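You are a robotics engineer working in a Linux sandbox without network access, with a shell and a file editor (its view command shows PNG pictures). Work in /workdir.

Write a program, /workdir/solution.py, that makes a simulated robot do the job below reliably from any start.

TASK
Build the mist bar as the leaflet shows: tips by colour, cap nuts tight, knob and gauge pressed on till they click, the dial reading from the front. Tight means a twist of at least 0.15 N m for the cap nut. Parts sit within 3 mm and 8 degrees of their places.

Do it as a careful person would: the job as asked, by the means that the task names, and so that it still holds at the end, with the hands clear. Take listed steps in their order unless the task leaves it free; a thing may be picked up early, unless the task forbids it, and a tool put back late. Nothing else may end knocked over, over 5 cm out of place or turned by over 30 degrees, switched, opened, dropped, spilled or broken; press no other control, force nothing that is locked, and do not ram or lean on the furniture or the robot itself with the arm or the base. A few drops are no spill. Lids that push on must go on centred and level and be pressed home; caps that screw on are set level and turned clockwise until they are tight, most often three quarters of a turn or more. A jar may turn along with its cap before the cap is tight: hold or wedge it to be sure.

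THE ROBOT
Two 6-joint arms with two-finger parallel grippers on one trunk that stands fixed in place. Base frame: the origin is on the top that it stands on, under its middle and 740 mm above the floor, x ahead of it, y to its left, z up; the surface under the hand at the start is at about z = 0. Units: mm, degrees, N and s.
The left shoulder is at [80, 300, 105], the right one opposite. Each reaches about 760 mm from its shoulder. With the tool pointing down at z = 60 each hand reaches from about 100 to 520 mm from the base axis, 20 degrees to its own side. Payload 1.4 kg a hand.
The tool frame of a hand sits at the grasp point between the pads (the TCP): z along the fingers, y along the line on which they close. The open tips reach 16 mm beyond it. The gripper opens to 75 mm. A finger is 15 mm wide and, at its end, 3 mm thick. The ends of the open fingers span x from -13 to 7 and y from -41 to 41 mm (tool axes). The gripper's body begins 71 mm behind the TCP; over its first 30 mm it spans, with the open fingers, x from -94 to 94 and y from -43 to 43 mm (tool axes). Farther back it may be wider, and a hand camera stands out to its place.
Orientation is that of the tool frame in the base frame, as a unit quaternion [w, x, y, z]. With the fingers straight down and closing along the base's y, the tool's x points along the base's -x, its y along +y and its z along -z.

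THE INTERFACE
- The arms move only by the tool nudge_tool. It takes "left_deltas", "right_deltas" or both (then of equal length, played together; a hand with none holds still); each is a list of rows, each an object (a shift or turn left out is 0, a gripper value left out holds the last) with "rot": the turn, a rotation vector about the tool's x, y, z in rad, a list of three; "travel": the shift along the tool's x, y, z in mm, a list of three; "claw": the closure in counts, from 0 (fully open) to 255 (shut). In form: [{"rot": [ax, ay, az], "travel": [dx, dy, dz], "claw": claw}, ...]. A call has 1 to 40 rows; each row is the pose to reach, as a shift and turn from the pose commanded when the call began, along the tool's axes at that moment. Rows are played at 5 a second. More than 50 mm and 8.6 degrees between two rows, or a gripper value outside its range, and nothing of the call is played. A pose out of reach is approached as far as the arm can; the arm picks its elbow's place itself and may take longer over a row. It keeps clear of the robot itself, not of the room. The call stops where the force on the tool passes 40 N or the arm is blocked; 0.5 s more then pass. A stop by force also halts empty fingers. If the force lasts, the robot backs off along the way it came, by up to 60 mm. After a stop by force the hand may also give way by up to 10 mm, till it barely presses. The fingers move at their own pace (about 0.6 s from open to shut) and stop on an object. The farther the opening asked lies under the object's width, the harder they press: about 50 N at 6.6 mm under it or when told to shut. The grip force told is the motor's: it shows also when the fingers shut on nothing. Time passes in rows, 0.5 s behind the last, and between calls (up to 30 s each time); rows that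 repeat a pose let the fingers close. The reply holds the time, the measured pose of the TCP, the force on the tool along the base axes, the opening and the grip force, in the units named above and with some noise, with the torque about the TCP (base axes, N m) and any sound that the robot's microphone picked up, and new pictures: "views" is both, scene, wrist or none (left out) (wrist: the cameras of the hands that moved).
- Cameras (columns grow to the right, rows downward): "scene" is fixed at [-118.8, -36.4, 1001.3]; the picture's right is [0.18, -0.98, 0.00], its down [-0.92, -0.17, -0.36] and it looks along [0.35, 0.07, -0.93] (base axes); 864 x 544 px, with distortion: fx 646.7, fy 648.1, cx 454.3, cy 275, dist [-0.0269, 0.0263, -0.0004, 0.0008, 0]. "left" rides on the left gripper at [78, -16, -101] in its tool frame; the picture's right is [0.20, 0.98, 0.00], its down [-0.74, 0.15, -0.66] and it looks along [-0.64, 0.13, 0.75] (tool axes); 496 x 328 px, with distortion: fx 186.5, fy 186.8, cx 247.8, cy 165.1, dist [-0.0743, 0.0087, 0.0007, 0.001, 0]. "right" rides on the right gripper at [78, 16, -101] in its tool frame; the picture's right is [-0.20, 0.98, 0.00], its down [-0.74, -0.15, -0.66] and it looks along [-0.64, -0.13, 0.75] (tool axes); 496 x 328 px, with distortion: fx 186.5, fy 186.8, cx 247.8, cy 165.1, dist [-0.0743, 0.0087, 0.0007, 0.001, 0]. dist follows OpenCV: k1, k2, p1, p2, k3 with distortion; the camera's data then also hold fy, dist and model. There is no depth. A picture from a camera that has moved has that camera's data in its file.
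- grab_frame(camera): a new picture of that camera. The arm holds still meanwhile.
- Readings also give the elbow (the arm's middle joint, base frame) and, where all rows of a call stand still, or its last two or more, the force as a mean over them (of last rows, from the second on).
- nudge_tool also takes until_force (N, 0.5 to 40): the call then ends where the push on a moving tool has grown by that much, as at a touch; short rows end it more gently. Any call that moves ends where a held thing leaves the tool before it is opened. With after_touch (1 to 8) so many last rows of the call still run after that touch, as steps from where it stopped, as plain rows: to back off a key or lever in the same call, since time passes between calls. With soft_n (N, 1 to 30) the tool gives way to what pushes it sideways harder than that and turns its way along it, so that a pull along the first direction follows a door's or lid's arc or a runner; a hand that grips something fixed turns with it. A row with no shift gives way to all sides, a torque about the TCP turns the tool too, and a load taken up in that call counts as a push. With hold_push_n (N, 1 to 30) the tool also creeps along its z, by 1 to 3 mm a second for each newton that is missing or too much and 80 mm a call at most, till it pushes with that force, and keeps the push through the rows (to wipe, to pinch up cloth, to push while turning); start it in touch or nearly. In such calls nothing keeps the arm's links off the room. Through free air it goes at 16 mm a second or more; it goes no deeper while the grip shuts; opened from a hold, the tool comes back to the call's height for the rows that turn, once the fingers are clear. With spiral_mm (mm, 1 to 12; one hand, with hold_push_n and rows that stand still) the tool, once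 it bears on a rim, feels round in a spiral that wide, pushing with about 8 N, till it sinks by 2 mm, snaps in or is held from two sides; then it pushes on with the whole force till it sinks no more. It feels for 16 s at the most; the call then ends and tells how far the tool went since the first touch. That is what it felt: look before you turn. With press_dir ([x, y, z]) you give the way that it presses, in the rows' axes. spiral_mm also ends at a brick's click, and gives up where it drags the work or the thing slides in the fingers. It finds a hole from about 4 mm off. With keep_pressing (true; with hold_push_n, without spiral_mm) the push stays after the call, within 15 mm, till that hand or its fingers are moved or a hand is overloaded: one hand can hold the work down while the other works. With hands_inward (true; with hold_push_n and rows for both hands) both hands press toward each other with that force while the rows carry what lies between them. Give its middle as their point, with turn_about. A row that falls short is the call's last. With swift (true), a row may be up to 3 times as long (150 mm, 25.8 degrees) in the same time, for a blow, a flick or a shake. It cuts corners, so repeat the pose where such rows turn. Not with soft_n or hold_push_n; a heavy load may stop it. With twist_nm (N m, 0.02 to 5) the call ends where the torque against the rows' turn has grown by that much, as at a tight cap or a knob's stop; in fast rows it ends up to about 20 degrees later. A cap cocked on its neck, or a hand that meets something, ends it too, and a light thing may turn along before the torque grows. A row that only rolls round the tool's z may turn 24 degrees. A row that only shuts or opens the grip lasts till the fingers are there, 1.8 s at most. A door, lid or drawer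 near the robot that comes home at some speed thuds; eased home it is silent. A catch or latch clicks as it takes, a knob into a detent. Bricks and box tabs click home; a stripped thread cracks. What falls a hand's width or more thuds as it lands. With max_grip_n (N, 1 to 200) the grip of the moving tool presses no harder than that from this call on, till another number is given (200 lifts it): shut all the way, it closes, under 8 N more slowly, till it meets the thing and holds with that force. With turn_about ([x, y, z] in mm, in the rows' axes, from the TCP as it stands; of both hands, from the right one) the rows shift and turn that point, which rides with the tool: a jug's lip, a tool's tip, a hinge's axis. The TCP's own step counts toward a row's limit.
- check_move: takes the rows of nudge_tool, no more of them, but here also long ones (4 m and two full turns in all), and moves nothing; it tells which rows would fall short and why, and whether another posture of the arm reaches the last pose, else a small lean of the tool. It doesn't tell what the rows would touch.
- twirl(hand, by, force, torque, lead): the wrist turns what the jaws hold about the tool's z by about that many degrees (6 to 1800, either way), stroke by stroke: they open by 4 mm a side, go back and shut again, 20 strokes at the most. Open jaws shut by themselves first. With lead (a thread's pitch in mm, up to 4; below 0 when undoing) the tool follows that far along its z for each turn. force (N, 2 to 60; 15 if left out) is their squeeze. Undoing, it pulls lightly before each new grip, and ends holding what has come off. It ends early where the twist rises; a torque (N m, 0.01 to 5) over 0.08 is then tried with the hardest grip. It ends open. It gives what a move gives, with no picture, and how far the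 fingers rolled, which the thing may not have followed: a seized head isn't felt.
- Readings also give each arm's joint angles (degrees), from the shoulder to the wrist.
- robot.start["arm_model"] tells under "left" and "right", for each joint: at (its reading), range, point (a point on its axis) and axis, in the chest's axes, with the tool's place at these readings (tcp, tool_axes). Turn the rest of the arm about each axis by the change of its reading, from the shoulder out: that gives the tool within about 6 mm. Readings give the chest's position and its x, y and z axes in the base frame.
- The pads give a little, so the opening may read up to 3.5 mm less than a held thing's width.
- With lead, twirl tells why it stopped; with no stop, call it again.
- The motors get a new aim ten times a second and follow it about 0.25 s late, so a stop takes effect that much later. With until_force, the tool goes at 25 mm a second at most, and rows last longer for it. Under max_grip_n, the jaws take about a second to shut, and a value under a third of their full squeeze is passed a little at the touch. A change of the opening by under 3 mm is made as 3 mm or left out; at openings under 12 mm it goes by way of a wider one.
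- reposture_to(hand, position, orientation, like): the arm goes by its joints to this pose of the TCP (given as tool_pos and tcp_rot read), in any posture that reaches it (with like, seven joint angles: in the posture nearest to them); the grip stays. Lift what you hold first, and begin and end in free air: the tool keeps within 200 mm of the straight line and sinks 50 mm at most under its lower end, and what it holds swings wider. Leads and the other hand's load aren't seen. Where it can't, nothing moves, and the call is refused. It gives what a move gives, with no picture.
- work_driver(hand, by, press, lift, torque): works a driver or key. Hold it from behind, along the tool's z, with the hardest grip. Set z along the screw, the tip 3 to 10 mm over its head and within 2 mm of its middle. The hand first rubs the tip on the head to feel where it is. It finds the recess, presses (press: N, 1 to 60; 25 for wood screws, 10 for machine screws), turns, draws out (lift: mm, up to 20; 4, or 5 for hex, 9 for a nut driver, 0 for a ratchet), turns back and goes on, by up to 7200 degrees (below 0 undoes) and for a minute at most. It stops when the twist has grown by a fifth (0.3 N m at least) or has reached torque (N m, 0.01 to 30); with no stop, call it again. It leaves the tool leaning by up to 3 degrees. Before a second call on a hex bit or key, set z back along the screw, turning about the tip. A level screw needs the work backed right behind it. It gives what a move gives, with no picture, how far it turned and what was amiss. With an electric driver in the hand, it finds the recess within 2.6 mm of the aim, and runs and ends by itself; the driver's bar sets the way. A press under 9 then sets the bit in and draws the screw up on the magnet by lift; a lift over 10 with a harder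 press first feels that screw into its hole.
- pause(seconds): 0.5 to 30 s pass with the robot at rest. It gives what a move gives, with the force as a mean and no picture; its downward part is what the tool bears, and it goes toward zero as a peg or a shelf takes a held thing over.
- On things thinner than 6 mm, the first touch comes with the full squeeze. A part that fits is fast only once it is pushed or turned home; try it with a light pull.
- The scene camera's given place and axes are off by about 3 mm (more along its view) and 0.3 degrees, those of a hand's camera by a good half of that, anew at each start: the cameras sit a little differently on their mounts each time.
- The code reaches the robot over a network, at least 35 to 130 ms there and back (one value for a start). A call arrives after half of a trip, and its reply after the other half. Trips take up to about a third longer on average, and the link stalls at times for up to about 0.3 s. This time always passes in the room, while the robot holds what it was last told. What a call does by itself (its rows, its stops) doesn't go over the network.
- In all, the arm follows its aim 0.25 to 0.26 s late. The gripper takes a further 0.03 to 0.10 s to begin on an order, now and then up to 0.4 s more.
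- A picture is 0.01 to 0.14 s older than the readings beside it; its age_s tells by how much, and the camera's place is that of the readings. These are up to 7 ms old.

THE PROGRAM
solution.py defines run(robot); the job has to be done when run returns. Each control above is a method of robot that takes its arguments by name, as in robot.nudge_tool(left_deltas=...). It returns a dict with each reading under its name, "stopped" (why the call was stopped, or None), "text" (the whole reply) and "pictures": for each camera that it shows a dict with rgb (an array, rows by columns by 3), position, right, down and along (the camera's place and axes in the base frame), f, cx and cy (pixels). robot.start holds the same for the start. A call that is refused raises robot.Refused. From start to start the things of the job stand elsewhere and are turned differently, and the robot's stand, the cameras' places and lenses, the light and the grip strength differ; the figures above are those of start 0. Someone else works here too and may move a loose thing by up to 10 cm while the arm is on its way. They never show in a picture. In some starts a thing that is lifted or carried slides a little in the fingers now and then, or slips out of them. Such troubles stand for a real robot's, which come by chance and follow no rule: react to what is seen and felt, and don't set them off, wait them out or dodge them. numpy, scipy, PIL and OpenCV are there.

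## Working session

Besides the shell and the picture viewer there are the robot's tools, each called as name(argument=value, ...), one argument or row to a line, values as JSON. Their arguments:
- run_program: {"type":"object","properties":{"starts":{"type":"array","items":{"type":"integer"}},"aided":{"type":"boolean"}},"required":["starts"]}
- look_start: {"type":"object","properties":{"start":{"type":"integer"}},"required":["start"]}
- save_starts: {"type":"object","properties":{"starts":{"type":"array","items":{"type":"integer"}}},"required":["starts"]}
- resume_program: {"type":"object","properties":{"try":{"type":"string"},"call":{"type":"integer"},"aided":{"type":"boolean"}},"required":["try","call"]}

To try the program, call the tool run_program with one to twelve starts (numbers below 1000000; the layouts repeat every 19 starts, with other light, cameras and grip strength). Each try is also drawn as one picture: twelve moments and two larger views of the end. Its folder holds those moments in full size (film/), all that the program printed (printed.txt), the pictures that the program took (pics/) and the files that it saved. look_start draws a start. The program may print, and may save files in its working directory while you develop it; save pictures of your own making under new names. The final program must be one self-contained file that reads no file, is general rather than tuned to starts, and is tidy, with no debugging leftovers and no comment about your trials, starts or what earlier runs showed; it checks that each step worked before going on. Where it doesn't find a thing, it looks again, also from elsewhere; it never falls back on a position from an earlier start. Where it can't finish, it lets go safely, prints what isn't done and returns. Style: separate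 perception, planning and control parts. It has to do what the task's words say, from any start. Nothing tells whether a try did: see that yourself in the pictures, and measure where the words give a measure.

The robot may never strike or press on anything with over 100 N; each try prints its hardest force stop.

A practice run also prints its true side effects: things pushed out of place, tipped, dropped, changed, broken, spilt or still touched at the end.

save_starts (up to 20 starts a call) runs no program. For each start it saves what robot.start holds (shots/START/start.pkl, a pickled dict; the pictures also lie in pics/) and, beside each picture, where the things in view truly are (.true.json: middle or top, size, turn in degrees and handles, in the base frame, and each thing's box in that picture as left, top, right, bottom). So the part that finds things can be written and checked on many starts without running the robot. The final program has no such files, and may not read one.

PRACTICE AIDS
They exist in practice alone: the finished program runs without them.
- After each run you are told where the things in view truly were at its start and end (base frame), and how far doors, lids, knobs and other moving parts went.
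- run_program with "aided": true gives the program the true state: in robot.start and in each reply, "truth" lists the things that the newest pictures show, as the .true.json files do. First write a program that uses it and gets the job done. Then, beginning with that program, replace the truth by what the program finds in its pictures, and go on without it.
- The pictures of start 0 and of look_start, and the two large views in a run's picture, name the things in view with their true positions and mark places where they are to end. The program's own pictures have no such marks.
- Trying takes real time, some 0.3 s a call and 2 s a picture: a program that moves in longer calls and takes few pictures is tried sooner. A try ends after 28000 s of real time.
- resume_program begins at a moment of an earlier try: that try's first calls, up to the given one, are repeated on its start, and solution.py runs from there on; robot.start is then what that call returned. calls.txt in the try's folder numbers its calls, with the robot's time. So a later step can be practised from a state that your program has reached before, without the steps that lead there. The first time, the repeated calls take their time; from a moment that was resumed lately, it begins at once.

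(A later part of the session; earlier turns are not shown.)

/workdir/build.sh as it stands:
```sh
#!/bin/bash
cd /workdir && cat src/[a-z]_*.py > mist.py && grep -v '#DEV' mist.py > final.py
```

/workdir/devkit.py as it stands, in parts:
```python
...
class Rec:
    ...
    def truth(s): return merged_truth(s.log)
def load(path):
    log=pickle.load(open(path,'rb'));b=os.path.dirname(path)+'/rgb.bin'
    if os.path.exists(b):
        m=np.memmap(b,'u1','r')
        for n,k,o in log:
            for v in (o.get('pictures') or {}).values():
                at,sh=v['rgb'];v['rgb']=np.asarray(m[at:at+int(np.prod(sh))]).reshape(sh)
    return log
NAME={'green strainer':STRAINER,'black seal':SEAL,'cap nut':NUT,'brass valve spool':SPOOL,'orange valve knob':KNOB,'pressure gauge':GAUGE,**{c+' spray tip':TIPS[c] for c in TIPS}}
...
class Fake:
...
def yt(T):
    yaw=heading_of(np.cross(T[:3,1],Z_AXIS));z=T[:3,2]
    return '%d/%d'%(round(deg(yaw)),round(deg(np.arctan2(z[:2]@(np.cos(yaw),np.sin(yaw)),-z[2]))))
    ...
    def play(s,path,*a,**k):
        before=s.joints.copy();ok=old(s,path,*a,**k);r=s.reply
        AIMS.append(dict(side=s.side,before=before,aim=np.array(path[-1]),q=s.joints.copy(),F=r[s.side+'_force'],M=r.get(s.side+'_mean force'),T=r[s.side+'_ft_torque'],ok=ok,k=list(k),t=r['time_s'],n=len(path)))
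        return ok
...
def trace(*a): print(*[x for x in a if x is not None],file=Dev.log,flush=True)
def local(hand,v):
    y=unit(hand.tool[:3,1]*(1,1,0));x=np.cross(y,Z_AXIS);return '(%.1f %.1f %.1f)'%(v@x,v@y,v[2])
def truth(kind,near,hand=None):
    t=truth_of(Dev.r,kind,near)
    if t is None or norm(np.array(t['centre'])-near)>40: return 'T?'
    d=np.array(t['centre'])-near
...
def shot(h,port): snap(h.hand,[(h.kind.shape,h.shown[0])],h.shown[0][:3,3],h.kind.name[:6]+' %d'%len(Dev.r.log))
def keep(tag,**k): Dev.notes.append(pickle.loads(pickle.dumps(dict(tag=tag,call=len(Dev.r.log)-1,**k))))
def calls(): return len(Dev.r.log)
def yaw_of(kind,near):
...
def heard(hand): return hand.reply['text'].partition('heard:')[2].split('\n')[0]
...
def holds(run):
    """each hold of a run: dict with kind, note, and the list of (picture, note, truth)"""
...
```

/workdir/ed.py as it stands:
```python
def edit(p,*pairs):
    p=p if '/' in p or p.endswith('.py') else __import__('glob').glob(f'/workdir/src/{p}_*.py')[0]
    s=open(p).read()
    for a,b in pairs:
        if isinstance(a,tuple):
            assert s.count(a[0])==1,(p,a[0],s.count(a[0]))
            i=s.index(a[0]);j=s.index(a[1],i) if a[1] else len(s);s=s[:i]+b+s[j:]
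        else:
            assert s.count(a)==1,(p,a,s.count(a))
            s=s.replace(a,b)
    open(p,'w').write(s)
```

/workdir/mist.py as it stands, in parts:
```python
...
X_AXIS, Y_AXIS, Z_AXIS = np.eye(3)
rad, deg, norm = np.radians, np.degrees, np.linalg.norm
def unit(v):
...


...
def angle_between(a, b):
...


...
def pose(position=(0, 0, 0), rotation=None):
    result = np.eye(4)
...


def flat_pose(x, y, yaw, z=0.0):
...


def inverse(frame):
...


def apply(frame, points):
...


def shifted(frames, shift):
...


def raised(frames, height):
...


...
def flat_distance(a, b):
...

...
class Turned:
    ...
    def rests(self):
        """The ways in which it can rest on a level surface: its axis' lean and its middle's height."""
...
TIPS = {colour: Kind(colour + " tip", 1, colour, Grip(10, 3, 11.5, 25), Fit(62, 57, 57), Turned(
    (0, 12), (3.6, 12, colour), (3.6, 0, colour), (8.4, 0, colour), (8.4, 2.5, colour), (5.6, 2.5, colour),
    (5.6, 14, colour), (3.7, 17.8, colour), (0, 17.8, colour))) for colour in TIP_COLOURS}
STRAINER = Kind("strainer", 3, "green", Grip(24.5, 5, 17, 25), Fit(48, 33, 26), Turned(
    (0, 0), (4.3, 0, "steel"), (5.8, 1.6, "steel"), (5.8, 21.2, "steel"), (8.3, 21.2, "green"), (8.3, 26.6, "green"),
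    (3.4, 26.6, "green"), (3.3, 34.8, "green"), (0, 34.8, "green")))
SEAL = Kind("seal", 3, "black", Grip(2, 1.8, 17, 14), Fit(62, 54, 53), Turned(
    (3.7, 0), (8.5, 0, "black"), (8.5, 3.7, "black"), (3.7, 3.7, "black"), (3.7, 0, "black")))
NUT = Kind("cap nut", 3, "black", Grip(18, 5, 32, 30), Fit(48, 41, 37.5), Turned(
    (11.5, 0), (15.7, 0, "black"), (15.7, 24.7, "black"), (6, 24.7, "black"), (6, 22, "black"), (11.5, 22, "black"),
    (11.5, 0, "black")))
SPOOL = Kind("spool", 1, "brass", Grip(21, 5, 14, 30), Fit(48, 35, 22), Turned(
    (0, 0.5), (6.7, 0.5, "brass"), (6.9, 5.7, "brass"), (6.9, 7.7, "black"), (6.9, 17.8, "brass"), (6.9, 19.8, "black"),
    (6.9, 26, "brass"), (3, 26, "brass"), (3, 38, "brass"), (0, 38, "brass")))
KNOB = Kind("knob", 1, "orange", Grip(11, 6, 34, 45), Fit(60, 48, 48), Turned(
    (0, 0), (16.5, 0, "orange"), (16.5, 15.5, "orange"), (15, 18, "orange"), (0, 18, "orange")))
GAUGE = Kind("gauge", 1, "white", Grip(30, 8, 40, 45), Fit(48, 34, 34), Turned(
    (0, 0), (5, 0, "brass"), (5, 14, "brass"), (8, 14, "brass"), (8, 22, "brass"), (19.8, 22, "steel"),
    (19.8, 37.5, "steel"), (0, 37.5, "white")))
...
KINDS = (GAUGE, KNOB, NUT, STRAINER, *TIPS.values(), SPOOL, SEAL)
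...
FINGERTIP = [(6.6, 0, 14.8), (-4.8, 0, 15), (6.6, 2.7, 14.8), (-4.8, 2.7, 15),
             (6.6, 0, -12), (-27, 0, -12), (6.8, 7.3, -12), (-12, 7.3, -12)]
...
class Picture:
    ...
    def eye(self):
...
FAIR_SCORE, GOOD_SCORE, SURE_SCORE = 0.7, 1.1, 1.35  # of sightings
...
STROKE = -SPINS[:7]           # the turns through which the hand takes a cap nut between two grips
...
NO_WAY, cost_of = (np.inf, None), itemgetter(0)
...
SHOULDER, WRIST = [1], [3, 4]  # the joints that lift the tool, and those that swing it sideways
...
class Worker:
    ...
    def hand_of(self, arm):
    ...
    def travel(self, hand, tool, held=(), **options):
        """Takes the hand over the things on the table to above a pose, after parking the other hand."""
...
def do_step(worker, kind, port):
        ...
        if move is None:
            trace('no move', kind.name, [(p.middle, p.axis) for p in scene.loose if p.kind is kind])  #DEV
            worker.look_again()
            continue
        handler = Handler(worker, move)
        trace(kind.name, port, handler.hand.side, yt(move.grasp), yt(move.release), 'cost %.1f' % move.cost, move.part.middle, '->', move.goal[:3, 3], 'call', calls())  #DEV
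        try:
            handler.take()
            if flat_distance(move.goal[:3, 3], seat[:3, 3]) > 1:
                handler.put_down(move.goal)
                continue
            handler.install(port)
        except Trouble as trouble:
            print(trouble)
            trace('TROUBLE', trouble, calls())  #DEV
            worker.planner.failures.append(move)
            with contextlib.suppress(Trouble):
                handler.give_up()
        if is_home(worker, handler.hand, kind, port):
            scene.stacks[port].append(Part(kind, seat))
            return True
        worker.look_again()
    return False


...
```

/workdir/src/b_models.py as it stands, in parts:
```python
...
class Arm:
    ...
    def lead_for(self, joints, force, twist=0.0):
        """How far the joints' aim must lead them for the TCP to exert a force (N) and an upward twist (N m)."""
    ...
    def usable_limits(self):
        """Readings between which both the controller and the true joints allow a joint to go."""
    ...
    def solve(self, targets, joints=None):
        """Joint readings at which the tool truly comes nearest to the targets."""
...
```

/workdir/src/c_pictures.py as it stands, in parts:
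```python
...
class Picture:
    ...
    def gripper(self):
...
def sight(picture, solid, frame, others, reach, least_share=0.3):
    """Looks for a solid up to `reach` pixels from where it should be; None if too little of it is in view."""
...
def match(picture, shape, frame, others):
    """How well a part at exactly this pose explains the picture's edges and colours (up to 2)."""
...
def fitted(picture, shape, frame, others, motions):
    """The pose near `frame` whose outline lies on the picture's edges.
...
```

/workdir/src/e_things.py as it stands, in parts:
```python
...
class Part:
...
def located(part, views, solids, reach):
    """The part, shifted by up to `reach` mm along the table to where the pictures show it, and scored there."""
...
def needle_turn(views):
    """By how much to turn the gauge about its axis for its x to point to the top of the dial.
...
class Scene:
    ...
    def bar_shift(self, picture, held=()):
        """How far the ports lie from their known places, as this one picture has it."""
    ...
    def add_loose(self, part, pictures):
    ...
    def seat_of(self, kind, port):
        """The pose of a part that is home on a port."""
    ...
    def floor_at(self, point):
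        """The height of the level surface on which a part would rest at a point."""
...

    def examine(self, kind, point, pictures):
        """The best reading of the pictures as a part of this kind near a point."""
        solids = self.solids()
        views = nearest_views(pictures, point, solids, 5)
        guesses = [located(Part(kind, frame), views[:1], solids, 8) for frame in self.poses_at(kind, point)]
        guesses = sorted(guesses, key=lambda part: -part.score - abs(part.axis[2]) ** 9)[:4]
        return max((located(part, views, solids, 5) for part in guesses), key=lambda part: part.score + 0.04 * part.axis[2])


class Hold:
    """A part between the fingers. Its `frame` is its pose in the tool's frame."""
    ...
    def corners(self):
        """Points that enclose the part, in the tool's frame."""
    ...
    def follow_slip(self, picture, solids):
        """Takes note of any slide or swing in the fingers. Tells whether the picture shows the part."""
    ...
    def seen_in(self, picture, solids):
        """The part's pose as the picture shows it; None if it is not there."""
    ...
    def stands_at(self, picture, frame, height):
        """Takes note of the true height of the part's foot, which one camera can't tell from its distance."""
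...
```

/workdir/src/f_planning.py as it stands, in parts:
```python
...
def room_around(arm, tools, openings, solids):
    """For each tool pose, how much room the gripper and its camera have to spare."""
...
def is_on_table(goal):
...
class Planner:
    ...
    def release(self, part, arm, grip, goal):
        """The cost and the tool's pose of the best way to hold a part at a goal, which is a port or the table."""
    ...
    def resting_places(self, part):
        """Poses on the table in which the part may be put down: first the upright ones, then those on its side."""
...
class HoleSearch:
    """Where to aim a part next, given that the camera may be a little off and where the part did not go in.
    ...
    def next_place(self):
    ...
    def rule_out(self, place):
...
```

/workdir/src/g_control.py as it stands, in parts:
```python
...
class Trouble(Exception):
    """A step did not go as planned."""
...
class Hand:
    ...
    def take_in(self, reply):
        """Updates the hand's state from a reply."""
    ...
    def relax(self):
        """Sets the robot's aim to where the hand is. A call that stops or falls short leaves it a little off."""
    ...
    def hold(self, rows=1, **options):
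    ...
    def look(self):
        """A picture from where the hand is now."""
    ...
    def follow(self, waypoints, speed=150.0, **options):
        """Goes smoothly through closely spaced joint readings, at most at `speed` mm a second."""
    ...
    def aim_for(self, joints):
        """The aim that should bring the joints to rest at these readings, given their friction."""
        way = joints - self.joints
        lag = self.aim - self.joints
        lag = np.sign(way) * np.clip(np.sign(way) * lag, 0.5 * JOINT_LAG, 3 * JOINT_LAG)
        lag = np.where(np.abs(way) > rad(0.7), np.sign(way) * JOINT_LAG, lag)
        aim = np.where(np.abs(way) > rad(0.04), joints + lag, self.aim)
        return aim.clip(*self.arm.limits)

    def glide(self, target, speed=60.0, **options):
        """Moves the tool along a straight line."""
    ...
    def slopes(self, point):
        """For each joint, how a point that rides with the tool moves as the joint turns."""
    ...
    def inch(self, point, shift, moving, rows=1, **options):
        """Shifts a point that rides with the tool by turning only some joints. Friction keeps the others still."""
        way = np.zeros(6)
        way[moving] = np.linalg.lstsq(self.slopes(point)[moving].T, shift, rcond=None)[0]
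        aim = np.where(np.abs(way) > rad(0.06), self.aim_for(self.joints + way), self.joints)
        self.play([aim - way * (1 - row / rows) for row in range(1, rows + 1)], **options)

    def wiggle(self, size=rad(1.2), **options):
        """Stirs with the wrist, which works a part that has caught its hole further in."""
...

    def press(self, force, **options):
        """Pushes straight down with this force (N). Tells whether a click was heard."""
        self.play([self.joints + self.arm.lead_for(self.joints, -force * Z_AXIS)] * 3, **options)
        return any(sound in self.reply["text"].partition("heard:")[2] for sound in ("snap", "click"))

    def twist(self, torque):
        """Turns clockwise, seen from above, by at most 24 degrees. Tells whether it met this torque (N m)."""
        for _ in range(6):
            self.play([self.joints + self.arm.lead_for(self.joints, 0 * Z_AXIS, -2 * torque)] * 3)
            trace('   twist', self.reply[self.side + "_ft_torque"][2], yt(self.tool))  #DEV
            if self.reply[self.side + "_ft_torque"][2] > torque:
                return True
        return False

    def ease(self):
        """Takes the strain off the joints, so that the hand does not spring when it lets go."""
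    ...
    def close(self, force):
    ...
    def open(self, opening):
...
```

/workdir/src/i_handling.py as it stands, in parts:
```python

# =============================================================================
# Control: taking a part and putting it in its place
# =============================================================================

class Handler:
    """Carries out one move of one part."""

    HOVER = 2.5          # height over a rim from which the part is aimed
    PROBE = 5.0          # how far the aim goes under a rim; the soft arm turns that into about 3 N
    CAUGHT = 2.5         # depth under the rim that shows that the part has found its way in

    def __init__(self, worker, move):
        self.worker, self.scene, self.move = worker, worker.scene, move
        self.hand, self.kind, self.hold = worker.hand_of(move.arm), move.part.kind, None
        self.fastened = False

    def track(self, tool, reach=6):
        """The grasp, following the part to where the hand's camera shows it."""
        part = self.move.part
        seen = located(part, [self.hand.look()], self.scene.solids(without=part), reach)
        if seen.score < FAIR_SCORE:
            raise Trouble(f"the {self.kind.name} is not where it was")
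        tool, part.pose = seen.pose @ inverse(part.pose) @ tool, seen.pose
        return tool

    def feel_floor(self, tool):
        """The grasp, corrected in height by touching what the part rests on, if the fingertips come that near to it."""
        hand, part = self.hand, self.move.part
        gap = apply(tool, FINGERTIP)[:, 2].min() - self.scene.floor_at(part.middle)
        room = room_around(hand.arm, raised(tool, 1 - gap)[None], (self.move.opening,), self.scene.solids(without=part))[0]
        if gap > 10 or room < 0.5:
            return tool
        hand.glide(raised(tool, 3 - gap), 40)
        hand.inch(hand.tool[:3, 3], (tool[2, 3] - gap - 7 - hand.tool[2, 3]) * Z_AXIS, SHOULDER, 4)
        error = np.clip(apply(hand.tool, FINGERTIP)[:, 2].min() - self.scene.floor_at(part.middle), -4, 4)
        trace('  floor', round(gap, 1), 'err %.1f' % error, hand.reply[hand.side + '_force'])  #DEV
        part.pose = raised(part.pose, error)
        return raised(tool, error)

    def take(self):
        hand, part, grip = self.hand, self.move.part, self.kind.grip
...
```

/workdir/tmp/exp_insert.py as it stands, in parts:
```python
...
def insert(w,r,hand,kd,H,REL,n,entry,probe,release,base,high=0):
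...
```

```bash
cd /workdir; mkdir -p bak; cp -r src bak/src_0415; python3 - <<'EOF'
import sys; sys.path.insert(0,'/workdir')
from devkit import *
for s,i in ((0,806),(1,791),(5,609)):
    log=load(f'/workdir/runs/024_start{s}/log.pkl')
    print([l for l in log[i][2]['text'].split('\n') if 'reach' in l])
    for j in range(i-3,i+3): n,k,o=log[j];print(j,n,o[k['hand']+'_joint angles'],o[k['hand']+'_force'])
print(log[0][2]['arm_model']['left']['range'])
EOF
```

```text
['left hand out of reach, approached as far as the arm can: row 1 (row 1: joint 4 at its end (1 is at the shoulder); short by 5.0 mm and 1.0 degrees)']
803 nudge_tool [15.2, 41.9, 0.0, 62.7, 88.4, 78.1, 4.8] [-2.3, 1.5, -0.4]
804 nudge_tool [14.9, 41.9, 0.0, 62.5, 87.9, 77.6, 5.0] [6.8, -2.6, 2.2]
805 nudge_tool [14.6, 42.7, 0.0, 61.7, 88.7, 77.8, 5.1] [-9.1, 1.2, -1.0]
806 nudge_tool [14.7, 42.7, 0.0, 61.6, 88.7, 77.8, 5.2] [-2.0, 0.1, 1.8]
807 reposture_to [14.9, 42.5, 0.0, 62.0, 88.6, 77.8, 5.3] [-1.7, 0.8, -0.3]
808 nudge_tool [14.8, 42.0, 0.0, 62.7, 87.9, 77.8, 5.3] [1.6, 0.3, 2.4]
['left hand out of reach, approached as far as the arm can: row 1 (row 1: joint 4 at its end (1 is at the shoulder); short by 5.0 mm and 1.0 degrees)']
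788 nudge_tool [21.2, 47.4, 0.0, 55.4, 88.2, 68.8, 48.4] [-1.4, 0.3, 0.9]
789 nudge_tool [20.9, 47.7, 0.0, 55.3, 88.3, 68.0, 48.3] [-1.0, -0.4, 2.3]
790 nudge_tool [20.7, 47.7, 0.0, 55.6, 88.3, 67.5, 48.3] [-5.2, 2.1, 2.8]
791 nudge_tool [20.6, 47.7, 0.0, 55.6, 88.2, 67.5, 48.3] [0.8, 0.5, 3.1]
792 reposture_to [20.6, 47.7, 0.0, 55.6, 88.3, 67.4, 48.2] [-2.8, 0.4, -0.3]
793 nudge_tool [20.6, 47.7, 0.0, 55.6, 88.3, 67.4, 48.2] [0.0, 0.3, 0.9]
['right hand out of reach, approached as far as the arm can: row 1 (row 1: joint 4 at its end (1 is at the shoulder); short by 5.0 mm and 1.0 degrees)']
606 nudge_tool [32.4, 45.9, 0.0, 49.4, 88.0, 82.8, 3.5] [-4.2, -2.3, -1.3]
607 nudge_tool [32.3, 46.4, 0.0, 48.7, 88.0, 82.8, 3.4] [-5.4, -3.0, -1.5]
608 nudge_tool [32.1, 47.3, 0.0, 47.9, 88.4, 83.0, 3.3] [-7.6, -3.8, -1.8]
609 nudge_tool [32.2, 47.3, 0.0, 47.9, 88.3, 83.0, 3.3] [-1.6, -0.2, 1.8]
610 reposture_to [32.2, 47.2, 0.0, 48.0, 88.3, 82.9, 3.3] [-4.8, -4.0, -1.8]
611 nudge_tool [32.2, 47.2, 0.0, 48.1, 88.2, 82.9, 3.3] [2.0, 1.2, 0.3]
[[-148.0, 173.0], [-88.0, 118.0], [0.0, 0.0], [2.0, 175.0], [-88.0, 88.0], [2.0, 178.0], [-118.0, 118.0]]
```

```bash
cd /workdir; cat > /tmp/e2.py <<'EOF'
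import sys; sys.path.insert(0,'/workdir')
from ed import edit
edit('g',
('''        aim = np.where(np.abs(way) > rad(0.06), self.aim_for(self.joints + way), self.joints)
''','''        low, high = self.arm.usable_limits()
        if (np.minimum(self.joints + way - low, high - self.joints - way)[moving] < rad(0.5)).any():
            return self.glide(shifted(self.tool, shift), 25, **options)
        aim = np.where(np.abs(way) > rad(0.06), self.aim_for(self.joints + way), self.joints)
'''),
("        return aim.clip(*self.arm.limits)","        return aim.clip(self.arm.limits[0] + 0.002, self.arm.limits[1] - 0.002)"))
open('/workdir/src/i_handling.py','w').write('''

# =============================================================================
# Control: taking a part and putting it in its place
# =============================================================================

class Handler:
    """Carries out one move of one part."""

    HOVER = 2.5          # height over a rim from which the part is aimed
    PROBE = 5.0          # how far the aim goes under a rim; the soft arm turns that into about 3 N
    CAUGHT = 2.5         # depth under the rim that shows that the part has found its way in
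    NUT_TORQUE = 0.3     # N m; twice what counts as tight, as the reading includes the wrist's friction
    LEAST_STROKES = 6    # a nut that binds sooner is not on its thread

    def __init__(self, worker, move):
        self.worker, self.scene, self.move = worker, worker.scene, move
        self.hand, self.kind, self.hold = worker.hand_of(move.arm), move.part.kind, None

    # ---- Taking, carrying and putting down

    def arrive(self, tool, held=(), opening=None):
        self.worker.travel(self.hand, tool, held, opening=opening)
        self.hand.relax()

    def track(self, tool, reach=6):
        """The grasp, following the part to where the hand's camera shows it."""
        part = self.move.part
        seen = located(part, [self.hand.look()], self.scene.solids(without=part), reach)
        trace('   track %.2f' % seen.score, local(self.hand, seen.middle - part.middle), truth(self.kind, seen.middle))  #DEV
        if seen.score < FAIR_SCORE:
            raise Trouble(f"the {self.kind.name} is not where it was")
        tool, part.pose = seen.pose @ inverse(part.pose) @ tool, seen.pose
        return tool

    def feel_floor(self, tool):
        """The grasp, corrected in height by touching what the part rests on, if the fingertips come that near to it."""
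        hand, part = self.hand, self.move.part
        floor, solids = self.scene.floor_at(part.middle), self.scene.solids(without=part)
        gap = apply(tool, FINGERTIP)[:, 2].min() - floor
        if gap > 10 or room_around(hand.arm, raised(tool, 1 - gap)[None], (self.move.opening,), solids)[0] < 0.5:
            return tool
        hand.glide(raised(tool, 3 - gap), 40)
        hand.inch(hand.tool[:3, 3], (tool[2, 3] - gap - 7 - hand.tool[2, 3]) * Z_AXIS, SHOULDER, 4)
        error = np.clip(apply(hand.tool, FINGERTIP)[:, 2].min() - floor, -4, 4)
        trace('  floor', round(gap, 1), 'err %.1f' % error, hand.reply[hand.side + '_force'])  #DEV
        part.pose = raised(part.pose, error)
        return raised(tool, error)

    def approach(self):
        """Brings the open fingers round the part."""
        hand = self.hand
        self.arrive(self.move.grasp, opening=self.move.opening)
        tool = self.track(self.move.grasp)
        hand.glide(raised(tool, 22), 100, look=True)
        tool = self.feel_floor(self.track(tool))
        for attempt in range(6):
            miss = tool[:3, 3] - hand.tool[:3, 3]
            if attempt and norm(miss[:2]) < 1.2 and abs(miss[2]) < 0.7:
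                break
            if norm(miss) > 4:
                hand.glide(tool, look=True)
            else:
                hand.inch(hand.tool[:3, 3], miss, SHOULDER + WRIST, look=True)
            tool = self.track(tool, 4)
        trace('  take tries', attempt, 'miss', miss)  #DEV

    def take(self):
        hand, part = self.hand, self.move.part
        self.approach()
        hand.close(self.kind.grip.force)
        if abs(hand.opening - self.kind.grip.width + 1) > 3.5:
            raise Trouble(f"the fingers did not close on the {self.kind.name}")
        self.hold = Hold(hand.look(), located(part, [hand.look()], self.scene.solids(without=part), 4))
        trace('  closed %.1f' % hand.opening, 'mid', apply(self.hold.frame, self.kind.shape.middle), truth(self.kind, part.middle))  #DEV
        self.scene.loose.remove(part)
        keep('hold', kind=KINDS.index(self.kind), side=hand.side, errors=hand.arm.errors, part=part.pose, grip=self.hold.frame, bar=self.scene.bar.pose, stacks=[[(KINDS.index(p.kind), p.pose) for p in s] for s in self.scene.stacks])  #DEV
        hand.glide(raised(hand.tool, 30), 60, look=True)
        self.check_hold()
        if part.keyed:
            self.hold.frame = self.hold.frame @ flat_pose(0, 0, needle_turn([(hand.look(), self.held_pose())]))

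    @property
    def holding(self):
        return self.hold is not None and self.hand.opening > self.kind.grip.width / 3

    def check_hold(self):
        """Makes sure that the part is still held, and follows any slip."""
        if not self.holding:
            raise Trouble(f"the {self.kind.name} has slipped out of the fingers")
        self.hold.follow_slip(self.hand.look(), self.scene.solids())
        keep('seen', grip=self.hold.frame, frame=None)  #DEV

    def held_pose(self):
        """The part's pose in the newest picture."""
        frame = self.hold.seen_in(self.hand.look(), self.scene.solids()) if self.holding else None
        keep('seen', grip=self.hold.frame, frame=frame)  #DEV
        if frame is None:
            raise Trouble(f"the {self.kind.name} is not seen in the fingers")
        return frame

    def release_for(self, goals):
        """The best tool pose that brings the part, as it is held now, to one of some poses."""
        options = [self.worker.planner.release(self.move.part, self.hand.arm, inverse(self.hold.frame), goal)
                   for goal in goals]
        cost, tool = min([NO_WAY] + options, key=cost_of)
        if tool is None or not np.isfinite(cost):
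            raise Trouble(f"the {self.kind.name} can't be set down the way it is held")
        return tool

    def carry(self, goals, height):
        """Brings the part to a height above one of some poses. Returns the tool's pose for setting it there."""
        for _ in range(3):
            tool, before = self.release_for(goals), self.hold.frame
            self.arrive(raised(tool, height), [self.hold.corners()])
            self.check_hold()
            if angle_between(before[:3, 2], self.hold.frame[:3, 2]) < rad(2):
                break
        trace('  carry', yt(tool), calls())  #DEV
        tool = shifted(tool, tool[:3, :3] @ (before - self.hold.frame)[:3, 3])
        self.hand.glide(raised(tool, height), 80, look=True)
        return tool

    def put_down(self, goals):
        """Sets the part on the table, at one of some poses."""
        hand = self.hand
        tool = self.carry(goals, 10)
        hand.glide(raised(tool, 3), 40)
        hand.inch(hand.tool[:3, 3], (tool[2, 3] - 5 - hand.tool[2, 3]) * Z_AXIS, SHOULDER, 4)
        expected = Part(self.kind, hand.tool @ self.hold.frame)
        self.let_go()
        part = self.scene.examine(self.kind, expected.middle, [hand.look()], expected.axis)
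        trace('  put down', round(part.score, 2), part.axis, truth(self.kind, part.middle))  #DEV
        if part.score < FAIR_SCORE:
            raise Trouble(f"the {self.kind.name} did not stay where it was put")
        self.scene.add_loose(part, [hand.look()])

    def let_go(self):
        self.hold = None
        self.hand.ease()
        self.hand.open(self.kind.grip.width + 8)
        self.hand.glide(raised(self.hand.tool, 24), 60, look=True)

    def give_up(self):
        """Frees the hand after a trouble: what it still holds goes back onto the table."""
        with contextlib.suppress(Trouble):
            self.hand.ease()
        for goals in self.worker.planner.resting_places(self.move.part) if self.holding else []:
            with contextlib.suppress(Trouble):
                if self.holding:
                    return self.put_down(goals)
        with contextlib.suppress(Trouble):
            self.let_go()

    # ---- Fitting

    def miss(self, port):
        """The part's foot, and the way from there to the middle of the rim, as the newest picture shows them."""
        frame = self.held_pose()
        mouth = self.scene.mouth(self.hand.look(), port, [(self.kind.shape, frame)])
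        self.shown = frame, mouth  #DEV
        return frame[:3, 3], mouth + self.kind.fit.entry * Z_AXIS - frame[:3, 3]

    def depth(self, port):
        """How far the part's foot is under the rim."""
        return self.miss(port)[1][2]

    def level_axes(self):
        """Level directions along and across the camera's line of sight."""
        across = unit(self.hand.tool[:3, 1] * (1, 1, 0))
        return np.array([np.cross(across, Z_AXIS), across])

    def touch_down(self, port, aside, tolerance=0.45):
        """Aims at the rim's middle, or `aside` it, and lowers the part till it rests. Tells how deep it has come."""
        hand = self.hand
        for attempt in range(8):
            foot, miss = self.miss(port)
            falling = hand.slopes(foot)[SHOULDER[0]]
            across = (miss + aside @ self.level_axes() - falling * miss[2] / falling[2]) * (1, 1, 0)
            hovering = abs(miss[2] + self.HOVER) < 1.2
            if hovering and norm(across) < tolerance * (1 + attempt / 6) or attempt == 7:
                break
            if hovering and norm(across) < 2.5:
                hand.inch(foot, across, WRIST, look=True)
            else:
                hand.inch(foot, across + (miss[2] + self.HOVER) * Z_AXIS, SHOULDER + WRIST, look=True)
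        trace('   hover', attempt, local(hand, miss), 'lean %.0f' % deg(angle_between(self.shown[0][:3, 2], Z_AXIS)), truth(self.kind, apply(self.shown[0], self.kind.shape.middle) - self.shown[1] + self.scene.port(port)[:3, 3] * (1, 1, 0), hand))  #DEV
        hand.inch(foot, (miss[2] - self.PROBE - 2 * (not self.hold.height_known)) * Z_AXIS, SHOULDER, 3, look=True)
        return self.depth(port)

    def back_off(self, port):
        """Lifts the part off the rim on which it stands, after noting how high it sits in the fingers."""
        foot, miss = self.miss(port)
        self.hold.stands_at(self.hand.look(), self.held_pose(), foot[2] + miss[2])
        trace('   rim z %.1f' % miss[2], 'then', local(self.hand, self.miss(port)[1]), truth(self.kind, apply(self.shown[0], self.kind.shape.middle) - self.shown[1] + self.scene.port(port)[:3, 3] * (1, 1, 0), self.hand))  #DEV
        self.hand.inch(foot, self.HOVER * Z_AXIS, SHOULDER, look=True)

    def engage(self, port):
        """Gets the part started in or on its place. Tells whether that worked."""
        hand, fit = self.hand, self.kind.fit
        self.carry([self.move.goal], fit.entry - fit.seat + 10)
        hand.glide(shifted(hand.tool, self.miss(port)[1] + 5 * Z_AXIS), 40, look=True)
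        search = HoleSearch()
        for _ in range(8):
            if not self.hold.height_known:
                self.touch_down(port, np.array([0, 4.0]), 1.0)
                self.back_off(port)
            depth = self.touch_down(port, search.next_place())
            if 0.7 < depth < self.CAUGHT + 1:
                hand.wiggle(look=True)
                depth = self.depth(port)
            trace('  peck', local(hand, self.miss(port)[1]), hand.reply[hand.side + '_force'], shot(self, port))  #DEV
            if depth > self.CAUGHT:
                return True
            search.rule_out(self.level_axes() @ -self.miss(port)[1])
            if depth < 0.7:
                self.back_off(port)
            else:
                hand.inch(hand.tool[:3, 3], (depth + self.HOVER) * Z_AXIS, SHOULDER, look=True)
        self.hold.height_known = False
        return False

    def sink(self, port):
        """Lowers the engaged part as far as the fingers allow."""
        hand, fit = self.hand, self.kind.fit
        for attempt in range(4):
            short = fit.entry - fit.release - self.depth(port)
            if short < 1 + attempt / 2:
                trace('  sunk', attempt, local(hand, self.miss(port)[1]), 'tips %.1f' % apply(hand.tool, FINGERTIP)[:, 2].min(), truth(self.kind, apply(self.shown[0], self.kind.shape.middle), hand))  #DEV
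                return
            hand.glide(raised(hand.tool, -short - 2), 15, look=True)
            if attempt:
                hand.wiggle(look=True)
        raise Trouble(f"the {self.kind.name} jams")

    def snap_home(self, port):
        """Presses the engaged part till it clicks."""
        self.hand.glide(raised(self.hand.tool, self.depth(port) + self.kind.fit.seat - self.kind.fit.entry), 15)
        for force in (5, 10, 15, 19, 23, 27, 31, 34):
            if self.hand.clicked:
                trace('  snapped before', force, yaw_of(self.kind, self.hand.tool[:3, 3]))  #DEV
                return
            self.hand.press(force)
        if not self.hand.clicked:
            raise Trouble(f"the {self.kind.name} does not click")

    def set_on_thread(self, port):
        """Lowers the cap nut over the tip and turns it backward, so that it drops onto its thread.

        Returns the joint readings of that backward stroke.
        """
        hand, fit = self.hand, self.kind.fit
        self.carry([self.move.goal], fit.entry - fit.seat + 32)
        for height in (28, 12, 3):
            hand.glide(shifted(hand.tool, self.miss(port)[1] + height * Z_AXIS), 40, look=True)
        foot, miss = self.miss(port)
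        axis = pose(foot + miss + (fit.release - fit.entry) * Z_AXIS)
        start = inverse(axis) @ shifted(hand.tool, axis[:3, 3] - foot)
        stroke = hand.arm.solve(np.array([axis @ flat_pose(0, 0, angle) @ start for angle in STROKE]))
        hand.follow(hand.pushing(stroke[:1], 2), 15)
        hand.follow(hand.pushing(stroke, 2), look=True)
        if self.depth(port) < self.CAUGHT + 1:
            hand.wiggle(look=True)
        trace('  depth', local(hand, self.miss(port)[1]), truth(self.kind, axis[:3, 3] + 12 * Z_AXIS, hand))  #DEV
        if self.depth(port) < self.CAUGHT + 1:
            raise Trouble("the cap nut does not drop onto its thread")
        self.hold = None
        return stroke

    def screw_tight(self, stroke):
        """Turns the cap nut clockwise, stroke by stroke, till it is tight."""
        hand, snug = self.hand, False
        for count in range(22):
            hand.ease()
            hand.open(self.kind.grip.width + 9)
            hand.follow(stroke if count else stroke[-1:])
            hand.hold(2, opening=0, max_grip_n=45)
            if snug and hand.twist(self.NUT_TORQUE):
                trace('  TIGHT', count, truth(self.kind, self.move.goal[:3, 3] + 12 * Z_AXIS, hand), yaw_of(self.kind, self.move.goal[:3, 3]))  #DEV
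                if count < self.LEAST_STROKES:
                    raise Trouble("the cap nut binds before it is home")
                return
            if snug:
                snug = False
                continue
            try:
                hand.follow(hand.pushing(stroke[::-1], 2), twist_nm=0.2)
            except Stopped:
                snug = True
            if count < 2 or count > 10: trace('  stroke', count, hand.tool[:3, 3], yt(hand.tool), hand.reply[hand.side + '_force'], truth(self.kind, self.move.goal[:3, 3] + 12 * Z_AXIS, hand), yaw_of(self.kind, self.move.goal[:3, 3]), heard(hand))  #DEV
        raise Trouble("the cap nut does not get tight")

    def install(self, port):
        """Puts the part in or on a port in the way that its kind takes."""
        if self.kind is NUT:
            self.screw_tight(self.set_on_thread(port))
        elif self.engage(port) or self.engage(port):
            (self.snap_home if self.kind in (KNOB, GAUGE) else self.sink)(port)
        else:
            raise Trouble(f"the {self.kind.name} does not go in")
        self.let_go()
''')
edit('g',
(("    def press(self, force, **options):","    def twist(self"),
'''    def pushing(self, path, force):
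        """The aims that make the tool push down with a force (N) along a path of joint readings."""
        return np.array([joints + self.arm.lead_for(joints, -force * Z_AXIS) for joints in path])

    def press(self, force):
        self.play(self.pushing([self.joints] * 3, force))

    @property
    def clicked(self):
        """Whether a click was heard in the last move."""
        return any(sound in self.reply["text"].partition("heard:")[2] for sound in ("snap", "click"))

'''))
edit('e',
("    def examine(self, kind, point, pictures):\n        \"\"\"The best reading of the pictures as a part of this kind near a point.\"\"\"",
 "    def examine(self, kind, point, pictures, likely_axis=Z_AXIS):\n        \"\"\"The best reading of the pictures as a part of this kind near a point.\"\"\""),
("key=lambda part: part.score + 0.04 * part.axis[2])","\n                   key=lambda part: part.score + 0.08 * part.axis @ likely_axis)"))
edit('j',("handler.put_down(move.goal)","handler.put_down([move.goal])"),
("            if flat_distance(move.goal[:3, 3], seat[:3, 3]) > 1:","            if is_on_table(move.goal):"),
("""            with contextlib.suppress(Trouble):
                handler.give_up()
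""","""            handler.give_up()
"""))
EOF
python3 /tmp/e2.py; ./build.sh; cat > y1.py <<'EOF'
# is_home study on run 024: for each home picture, test own kind, and absent kinds
import sys
from devkit import *
for k in map(int,sys.argv[1:]):
    Hs=holds(f'024_start{k}');log=Hs[0]['log']
    for j,H in enumerate(Hs):
        kind,h,sc=H['kind'],H['hand'],H['scene'];last=H['seq'][-1][0].call
        p0=H['seq'][-1][0];c=apply(p0.tool@H['seq'][-1][1]['grip'],kind.shape.middle)
        port=int(np.argmin([flat_distance(sc.port(n)[:3,3],c) for n in range(5)]))
        if flat_distance(sc.port(port)[:3,3],c)>12: continue
        i=last+1
        while i<len(log) and not((log[i][2].get('pictures') or {}).get(h.side) and log[i][2][h.side+'_width']>kind.grip.width+4): i+=1
        if i>=len(log): continue
        h.take_in(log[i][2]);p=h.picture
        T=[t for t in log[i][2].get('truth') or [] if NAME.get(t['name']) is kind and flat_distance(t['centre'],c)<15]
        def test(kind,port):
            seat=sc.seat_of(kind,port);shift,others=sc.bar_shift(p,[(kind.shape,seat)]),sc.solids()+p.gripper()
            lifts=np.arange(-4,25,1.);m=[match(p,kind.shape,fitted(p,kind.shape,raised(shifted(seat,shift),l),others,np.eye(6)[:2]*.5),others) for l in lifts]
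            return '%.2f@%d'%(max(m),lifts[np.argmax(m)])
        out=[kind.name,port,T and T[0]['foot_top_z'][0]-kind.fit.seat,test(kind,port)]
        nxt={STRAINER:SEAL,SEAL:TIPS['yellow'],SPOOL:KNOB,**{t:NUT for t in TIPS.values()}}.get(kind)
        if kind in(STRAINER,SEAL,*TIPS.values(),NUT):
            for kk,pp in((SPOOL,0),(GAUGE,4)):
                if abs(pp-port)==1: out+=['| no',kk.name,test(kk,pp)]
            if kind is STRAINER and port<3: out+=['| no strainer',test(STRAINER,port+1)]
        if nxt:
            sc.stacks[port].append(Part(kind,sc.seat_of(kind,port)));out+=['| no',nxt.name,test(nxt,port)]
        print(k,*out,flush=True)
EOF
export OMP_NUM_THREADS=1; (python3 y1.py 0 1 2 > tmp/a.txt 2>&1 & python3 y1.py 3 4 5 > tmp/b.txt 2>&1; wait); cat tmp/a.txt tmp/b.txt | sort -k2,2 -s
```

```text
0 blue tip 3 0.0 1.54@0 | no gauge 0.37@-4 | no cap nut 0.29@5
1 blue tip 3 0.0 1.59@-1 | no gauge 0.64@22 | no cap nut 0.48@17
2 blue tip 3 0.0 1.59@2 | no gauge 0.39@-4 | no cap nut 0.44@20
3 blue tip 3 0.0 1.49@2 | no gauge 0.61@24 | no cap nut 0.35@9
4 blue tip 3 0.0 1.52@-1 | no gauge 0.51@-2 | no cap nut 0.37@-3
0 cap nut 2 0.5 1.42@-3
0 cap nut 3 0.5 1.43@-1 | no gauge 0.58@-4
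1 cap nut 1 0.5 1.47@0 | no spool 1.10@5
1 cap nut 2 0.5 1.45@-2
1 cap nut 3 0.5 1.47@-3 | no gauge 0.45@-3
2 cap nut 1 0.5 1.29@1 | no spool 1.31@-1
2 cap nut 2 0.5 1.48@-3
2 cap nut 3 0.5 1.56@-3 | no gauge 0.41@-4
3 cap nut 1 0.5 1.31@-3 | no spool 1.19@-2
3 cap nut 2 0.5 1.52@-3
3 cap nut 3 0.5 1.40@-2 | no gauge 0.40@24
4 cap nut 1 0.5 1.47@-3 | no spool 0.97@-1
4 cap nut 3 0.5 1.59@-3 | no gauge 0.85@1
5 cap nut 2 0.5 1.51@-1
0 gauge 4 0.0 1.58@0
1 gauge 4 0.0 1.64@-1
3 gauge 4 0.0 1.21@0
4 gauge 4 0.0 1.61@0
5 gauge 4 0.0 1.49@-1
1 knob 0 0.0 1.39@1
3 knob 0 0.0 1.40@2
5 knob 0 0.0 1.50@3
0 red tip 1 [] 0.39@-1 | no spool 1.01@1 | no cap nut 0.65@22
1 red tip 1 0.0 1.73@1 | no spool 1.20@-2 | no cap nut 0.52@24
2 red tip 1 0.0 1.50@2 | no spool 1.19@-1 | no cap nut 0.42@10
3 red tip 1 0.0 1.46@-1 | no spool 1.33@-1 | no cap nut 0.42@8
4 red tip 1 0.0 1.61@2 | no spool 1.03@-1 | no cap nut 0.55@19
0 seal 1 0.0 1.13@1 | no spool 1.33@-1 | no yellow tip 0.33@-3
0 seal 2 0.0 1.18@-1 | no yellow tip 0.33@-3
0 seal 3 0.0 1.09@-1 | no gauge 0.40@13 | no yellow tip 0.35@-4
1 seal 1 0.0 1.44@-2 | no spool 1.13@4 | no yellow tip 0.39@-2
1 seal 2 0.0 1.43@-1 | no yellow tip 0.36@-4
1 seal 3 0.0 1.35@-1 | no gauge 0.31@-3 | no yellow tip 0.30@-3
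2 seal 1 0.0 1.02@-2 | no spool 1.06@4 | no yellow tip 0.33@-3
2 seal 2 0.0 1.00@-2 | no yellow tip 0.34@-4
2 seal 3 0.0 1.05@-1 | no gauge 0.41@0 | no yellow tip 0.41@-4
3 seal 1 0.0 1.09@-2 | no spool 1.75@-1 | no yellow tip 0.41@-4
3 seal 2 0.0 1.05@-1 | no yellow tip 0.33@-4
3 seal 3 0.0 0.90@-3 | no gauge 0.90@23 | no yellow tip 0.31@-3
4 seal 1 0.0 1.23@-2 | no spool 1.05@-1 | no yellow tip 0.35@-4
4 seal 2 0.0 1.36@-1 | no yellow tip 0.32@-3
4 seal 3 0.0 1.39@0 | no gauge 0.61@24 | no yellow tip 0.29@-3
5 seal 1 0.0 1.35@-1 | no spool 1.10@6 | no yellow tip 0.34@-3
5 seal 2 0.0 1.43@-1 | no yellow tip 0.33@-3
5 seal 3 [] 0.00@-4 | no gauge 0.00@-4 | no yellow tip 0.00@-4
0 spool 0 18.0 1.26@-1 | no knob 0.42@-1
1 spool 0 19.0 1.50@14 | no knob 0.53@-1
2 spool 0 0.0 1.30@5 | no knob 0.34@0
3 spool 0 0.0 1.32@-3 | no knob 0.51@-4
5 spool 0 0.0 1.38@0 | no knob 0.34@-4
0 strainer 1 0.0 1.48@-1 | no spool 1.13@1 | no strainer 0.43@-3 | no seal 0.44@-4
0 strainer 2 0.0 1.32@0 | no strainer 0.38@-3 | no seal 0.38@-4
0 strainer 3 0.0 1.39@-1 | no gauge 0.82@-2 | no seal 0.50@-3
1 strainer 1 0.0 1.61@-1 | no spool 1.04@4 | no strainer 0.41@-2 | no seal 0.65@-3
1 strainer 2 0.0 1.44@-3 | no strainer 0.50@-3 | no seal 0.58@-2
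1 strainer 3 0.0 1.53@0 | no gauge 0.54@5 | no seal 0.73@12
2 strainer 1 0.0 1.41@0 | no spool 1.12@-1 | no strainer 0.36@2 | no seal 0.43@-4
2 strainer 2 0.0 1.36@1 | no strainer 0.43@21 | no seal 0.42@-4
2 strainer 3 0.0 1.35@2 | no gauge 0.50@23 | no seal 0.78@24
3 strainer 1 0.0 1.30@2 | no spool 1.52@17 | no strainer 0.36@-1 | no seal 0.64@24
3 strainer 2 0.0 1.34@-1 | no strainer 0.40@-3 | no seal 0.48@-3
3 strainer 3 0.0 1.34@2 | no gauge 0.76@24 | no seal 0.40@-3
4 strainer 1 0.0 1.48@-1 | no spool 1.01@5 | no strainer 0.35@-2 | no seal 0.46@-3
4 strainer 2 0.0 1.33@1 | no strainer 0.42@-1 | no seal 0.54@-4
4 strainer 3 0.0 1.47@0 | no gauge 0.84@23 | no seal 0.63@-4
5 strainer 1 0.0 1.54@-1 | no spool 1.04@5 | no strainer 0.41@-4 | no seal 0.62@-3
5 strainer 2 0.0 1.47@0 | no strainer 0.46@-1 | no seal 0.68@-4
5 strainer 3 0.0 1.16@8 | no gauge 0.58@17 | no seal 0.83@20
0 yellow tip 2 0.0 1.55@1 | no cap nut 0.29@5
1 yellow tip 2 0.0 1.58@0 | no cap nut 0.34@8
2 yellow tip 2 0.0 1.59@0 | no cap nut 0.30@3
3 yellow tip 2 0.0 1.42@2 | no cap nut 0.32@10
4 yellow tip 2 [] 0.36@-3 | no cap nut 0.35@0
5 yellow tip 2 0.0 1.51@2 | no cap nut 0.33@2
```

```bash
cd /workdir; for s in 0 1 2 3 5; do grep -A22 "^spool" runs/024_start$s/log.txt | sed '/^knob/,$d' | grep -v seen_on| cut -c1-130 | tail -12; done
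```

```text
spool 0 left -75/10 -15/10 cost 2.0 [ 187.36 -138.09   19.  ] -> [376.28 166.14  22.  ] call 717
  take tries 5 miss [-5.37 -0.63  0.41]
  closed 12.9 mid [-2.89  0.64 10.32] T(3.0 2.7 1.0) t1 z1-40
   hover 7 (-3.5 -7.1 -1.9) lean 6 T(-6.6 -2.0 5.2) t2 z54-93
   rim z 4.5 then (-1.5 -9.3 -0.1) T(-2.2 -1.5 0.0) t3 z48-87
   hover 7 (-3.0 -1.3 -1.0) lean 7 T(-2.3 -2.0 0.2) t9 z48-89
  peck (0.7 0.8 7.7) [1.9, -1.2, 0.9]
  sunk 2 (0.8 1.0 8.0) tips 48.0 T(-2.2 -2.4 3.5) t12 z40-81
  home? -2.9 T(1.5 -0.1 20.0) t12 z40-81 yaw 150
   hover 7 (-3.4 -0.8 -0.6) lean 9 T(-0.6 -0.5 0.6) t8 z47-88
  peck (-3.6 -1.0 0.1) [-3.2, 0.8, 2.7]
   rim z 0.1 then (-3.6 -1.0 0.0) T(-0.3 0.3 1.2) t9 z47-88
   hover 7 (-2.9 -0.6 -1.4) lean 13 T(-0.0 0.1 0.1) t12 z47-88
  peck (-3.4 -0.8 -0.5) [0.2, -0.6, 3.5]
   rim z -0.5 then (-3.4 -0.9 -0.0) T(0.3 -0.6 1.5) t12 z47-88
   hover 7 (-3.1 0.3 -0.9) lean 13 T(-0.0 -0.5 0.7) t13 z47-88
  peck (-3.2 0.1 -0.2) [-7.6, 3.1, 2.0]
   rim z -0.2 then (-3.3 0.1 -0.0) T(-0.4 -0.7 1.6) t13 z47-88
   hover 7 (-2.1 -1.6 -0.9) lean 16 T(0.4 -0.4 0.7) t14 z47-89
  peck (-2.2 -1.6 -0.8) [7.2, -2.1, 4.1]
   rim z -0.8 then (-2.3 -1.6 -0.1) T(-0.1 -0.4 1.7) t15 z47-89
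spool 0 left -45/0 -30/0 cost 1.0 [260.24  32.89  19.  ] -> [325.36 164.78  22.  ] call 660
  take tries 4 miss [-0.31  0.71  0.1 ]
  closed 12.9 mid [ 0.49  0.74 13.54] T(1.7 1.0 -0.0) t1 z0-38
   hover 4 (-1.0 -3.6 -2.7) lean 3 T(0.6 -0.4 0.4) t2 z51-89
   rim z 0.9 then (-0.6 -3.6 0.0) T(0.5 -0.2 0.1) t3 z48-86
   hover 3 (-0.5 0.4 -2.8) lean 5 T(1.0 -0.6 -0.7) t3 z50-89
  peck (0.3 -1.0 11.1) [2.1, 0.1, 0.7]
  sunk 1 (0.7 -1.2 13.6) tips 54.7 T(0.1 0.4 5.2) t5 z39-78
  home? 0.5 T(0.3 0.1 0.0) t0 z22-60 yaw -159
spool 0 right 15/0 120/0 cost 1.8 [ 173.39 -210.1    19.  ] -> [376.39 -34.89  22.  ] call 670
  take tries 3 miss [-0.54 -0.4  -0.58]
  closed 12.9 mid [ 0.69 -0.72 12.38] T(0.1 0.0 -0.0) t0 z0-38
   hover 5 (0.6 -3.6 -1.4) lean 2 T(-1.4 1.3 1.6) t1 z51-89
   rim z 1.9 then (0.7 -4.8 0.0) T(-0.4 1.1 0.1) t2 z48-86
   hover 5 (-0.4 -0.1 -1.4) lean 3 T(-0.3 1.2 -0.4) t0 z49-87
  peck (0.7 -0.3 3.7) [2.3, 2.9, 1.9]
  sunk 1 (-0.2 -0.1 13.0) tips 49.7 T(0.7 2.0 0.0) t1 z35-73
  home? -3.3 T(0.0 0.8 0.0) t0 z22-60 yaw -75
  peck (1.3 -1.0 -0.4) [-1.1, 2.2, 1.3]
   rim z -0.4 then (1.0 -1.1 -0.0) T(-1.8 0.6 1.5) t11 z47-88
--
spool 0 left 0/0 0/0 cost 3.3 [107.69 -60.35  19.  ] -> [375.76  63.44  22.  ] call 971
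  take tries 5 miss [ 0.7  -1.3   1.05]
  closed 13.0 mid [-1.05  0.7  12.41] T(-0.3 1.6 -0.0) t0 z0-38
   hover 1 (0.7 -3.8 -1.7) lean 2 T(-3.1 -0.2 4.3) t2 z53-92
   rim z 4.1 then (5.3 -5.2 0.1) T(-0.5 0.6 0.1) t3 z48-87
   hover 7 (0.9 -0.5 -0.2) lean 4 T(-0.8 0.5 -0.2) t2 z48-86
  peck (-0.3 -0.7 7.4) [1.1, 0.4, 0.0]
  sunk 2 (-0.3 -0.3 11.3) tips 48.1 T(0.0 0.1 1.1) t3 z36-75
  home? -0.6 T(-0.1 1.3 0.0) t0 z22-60 yaw 180
```

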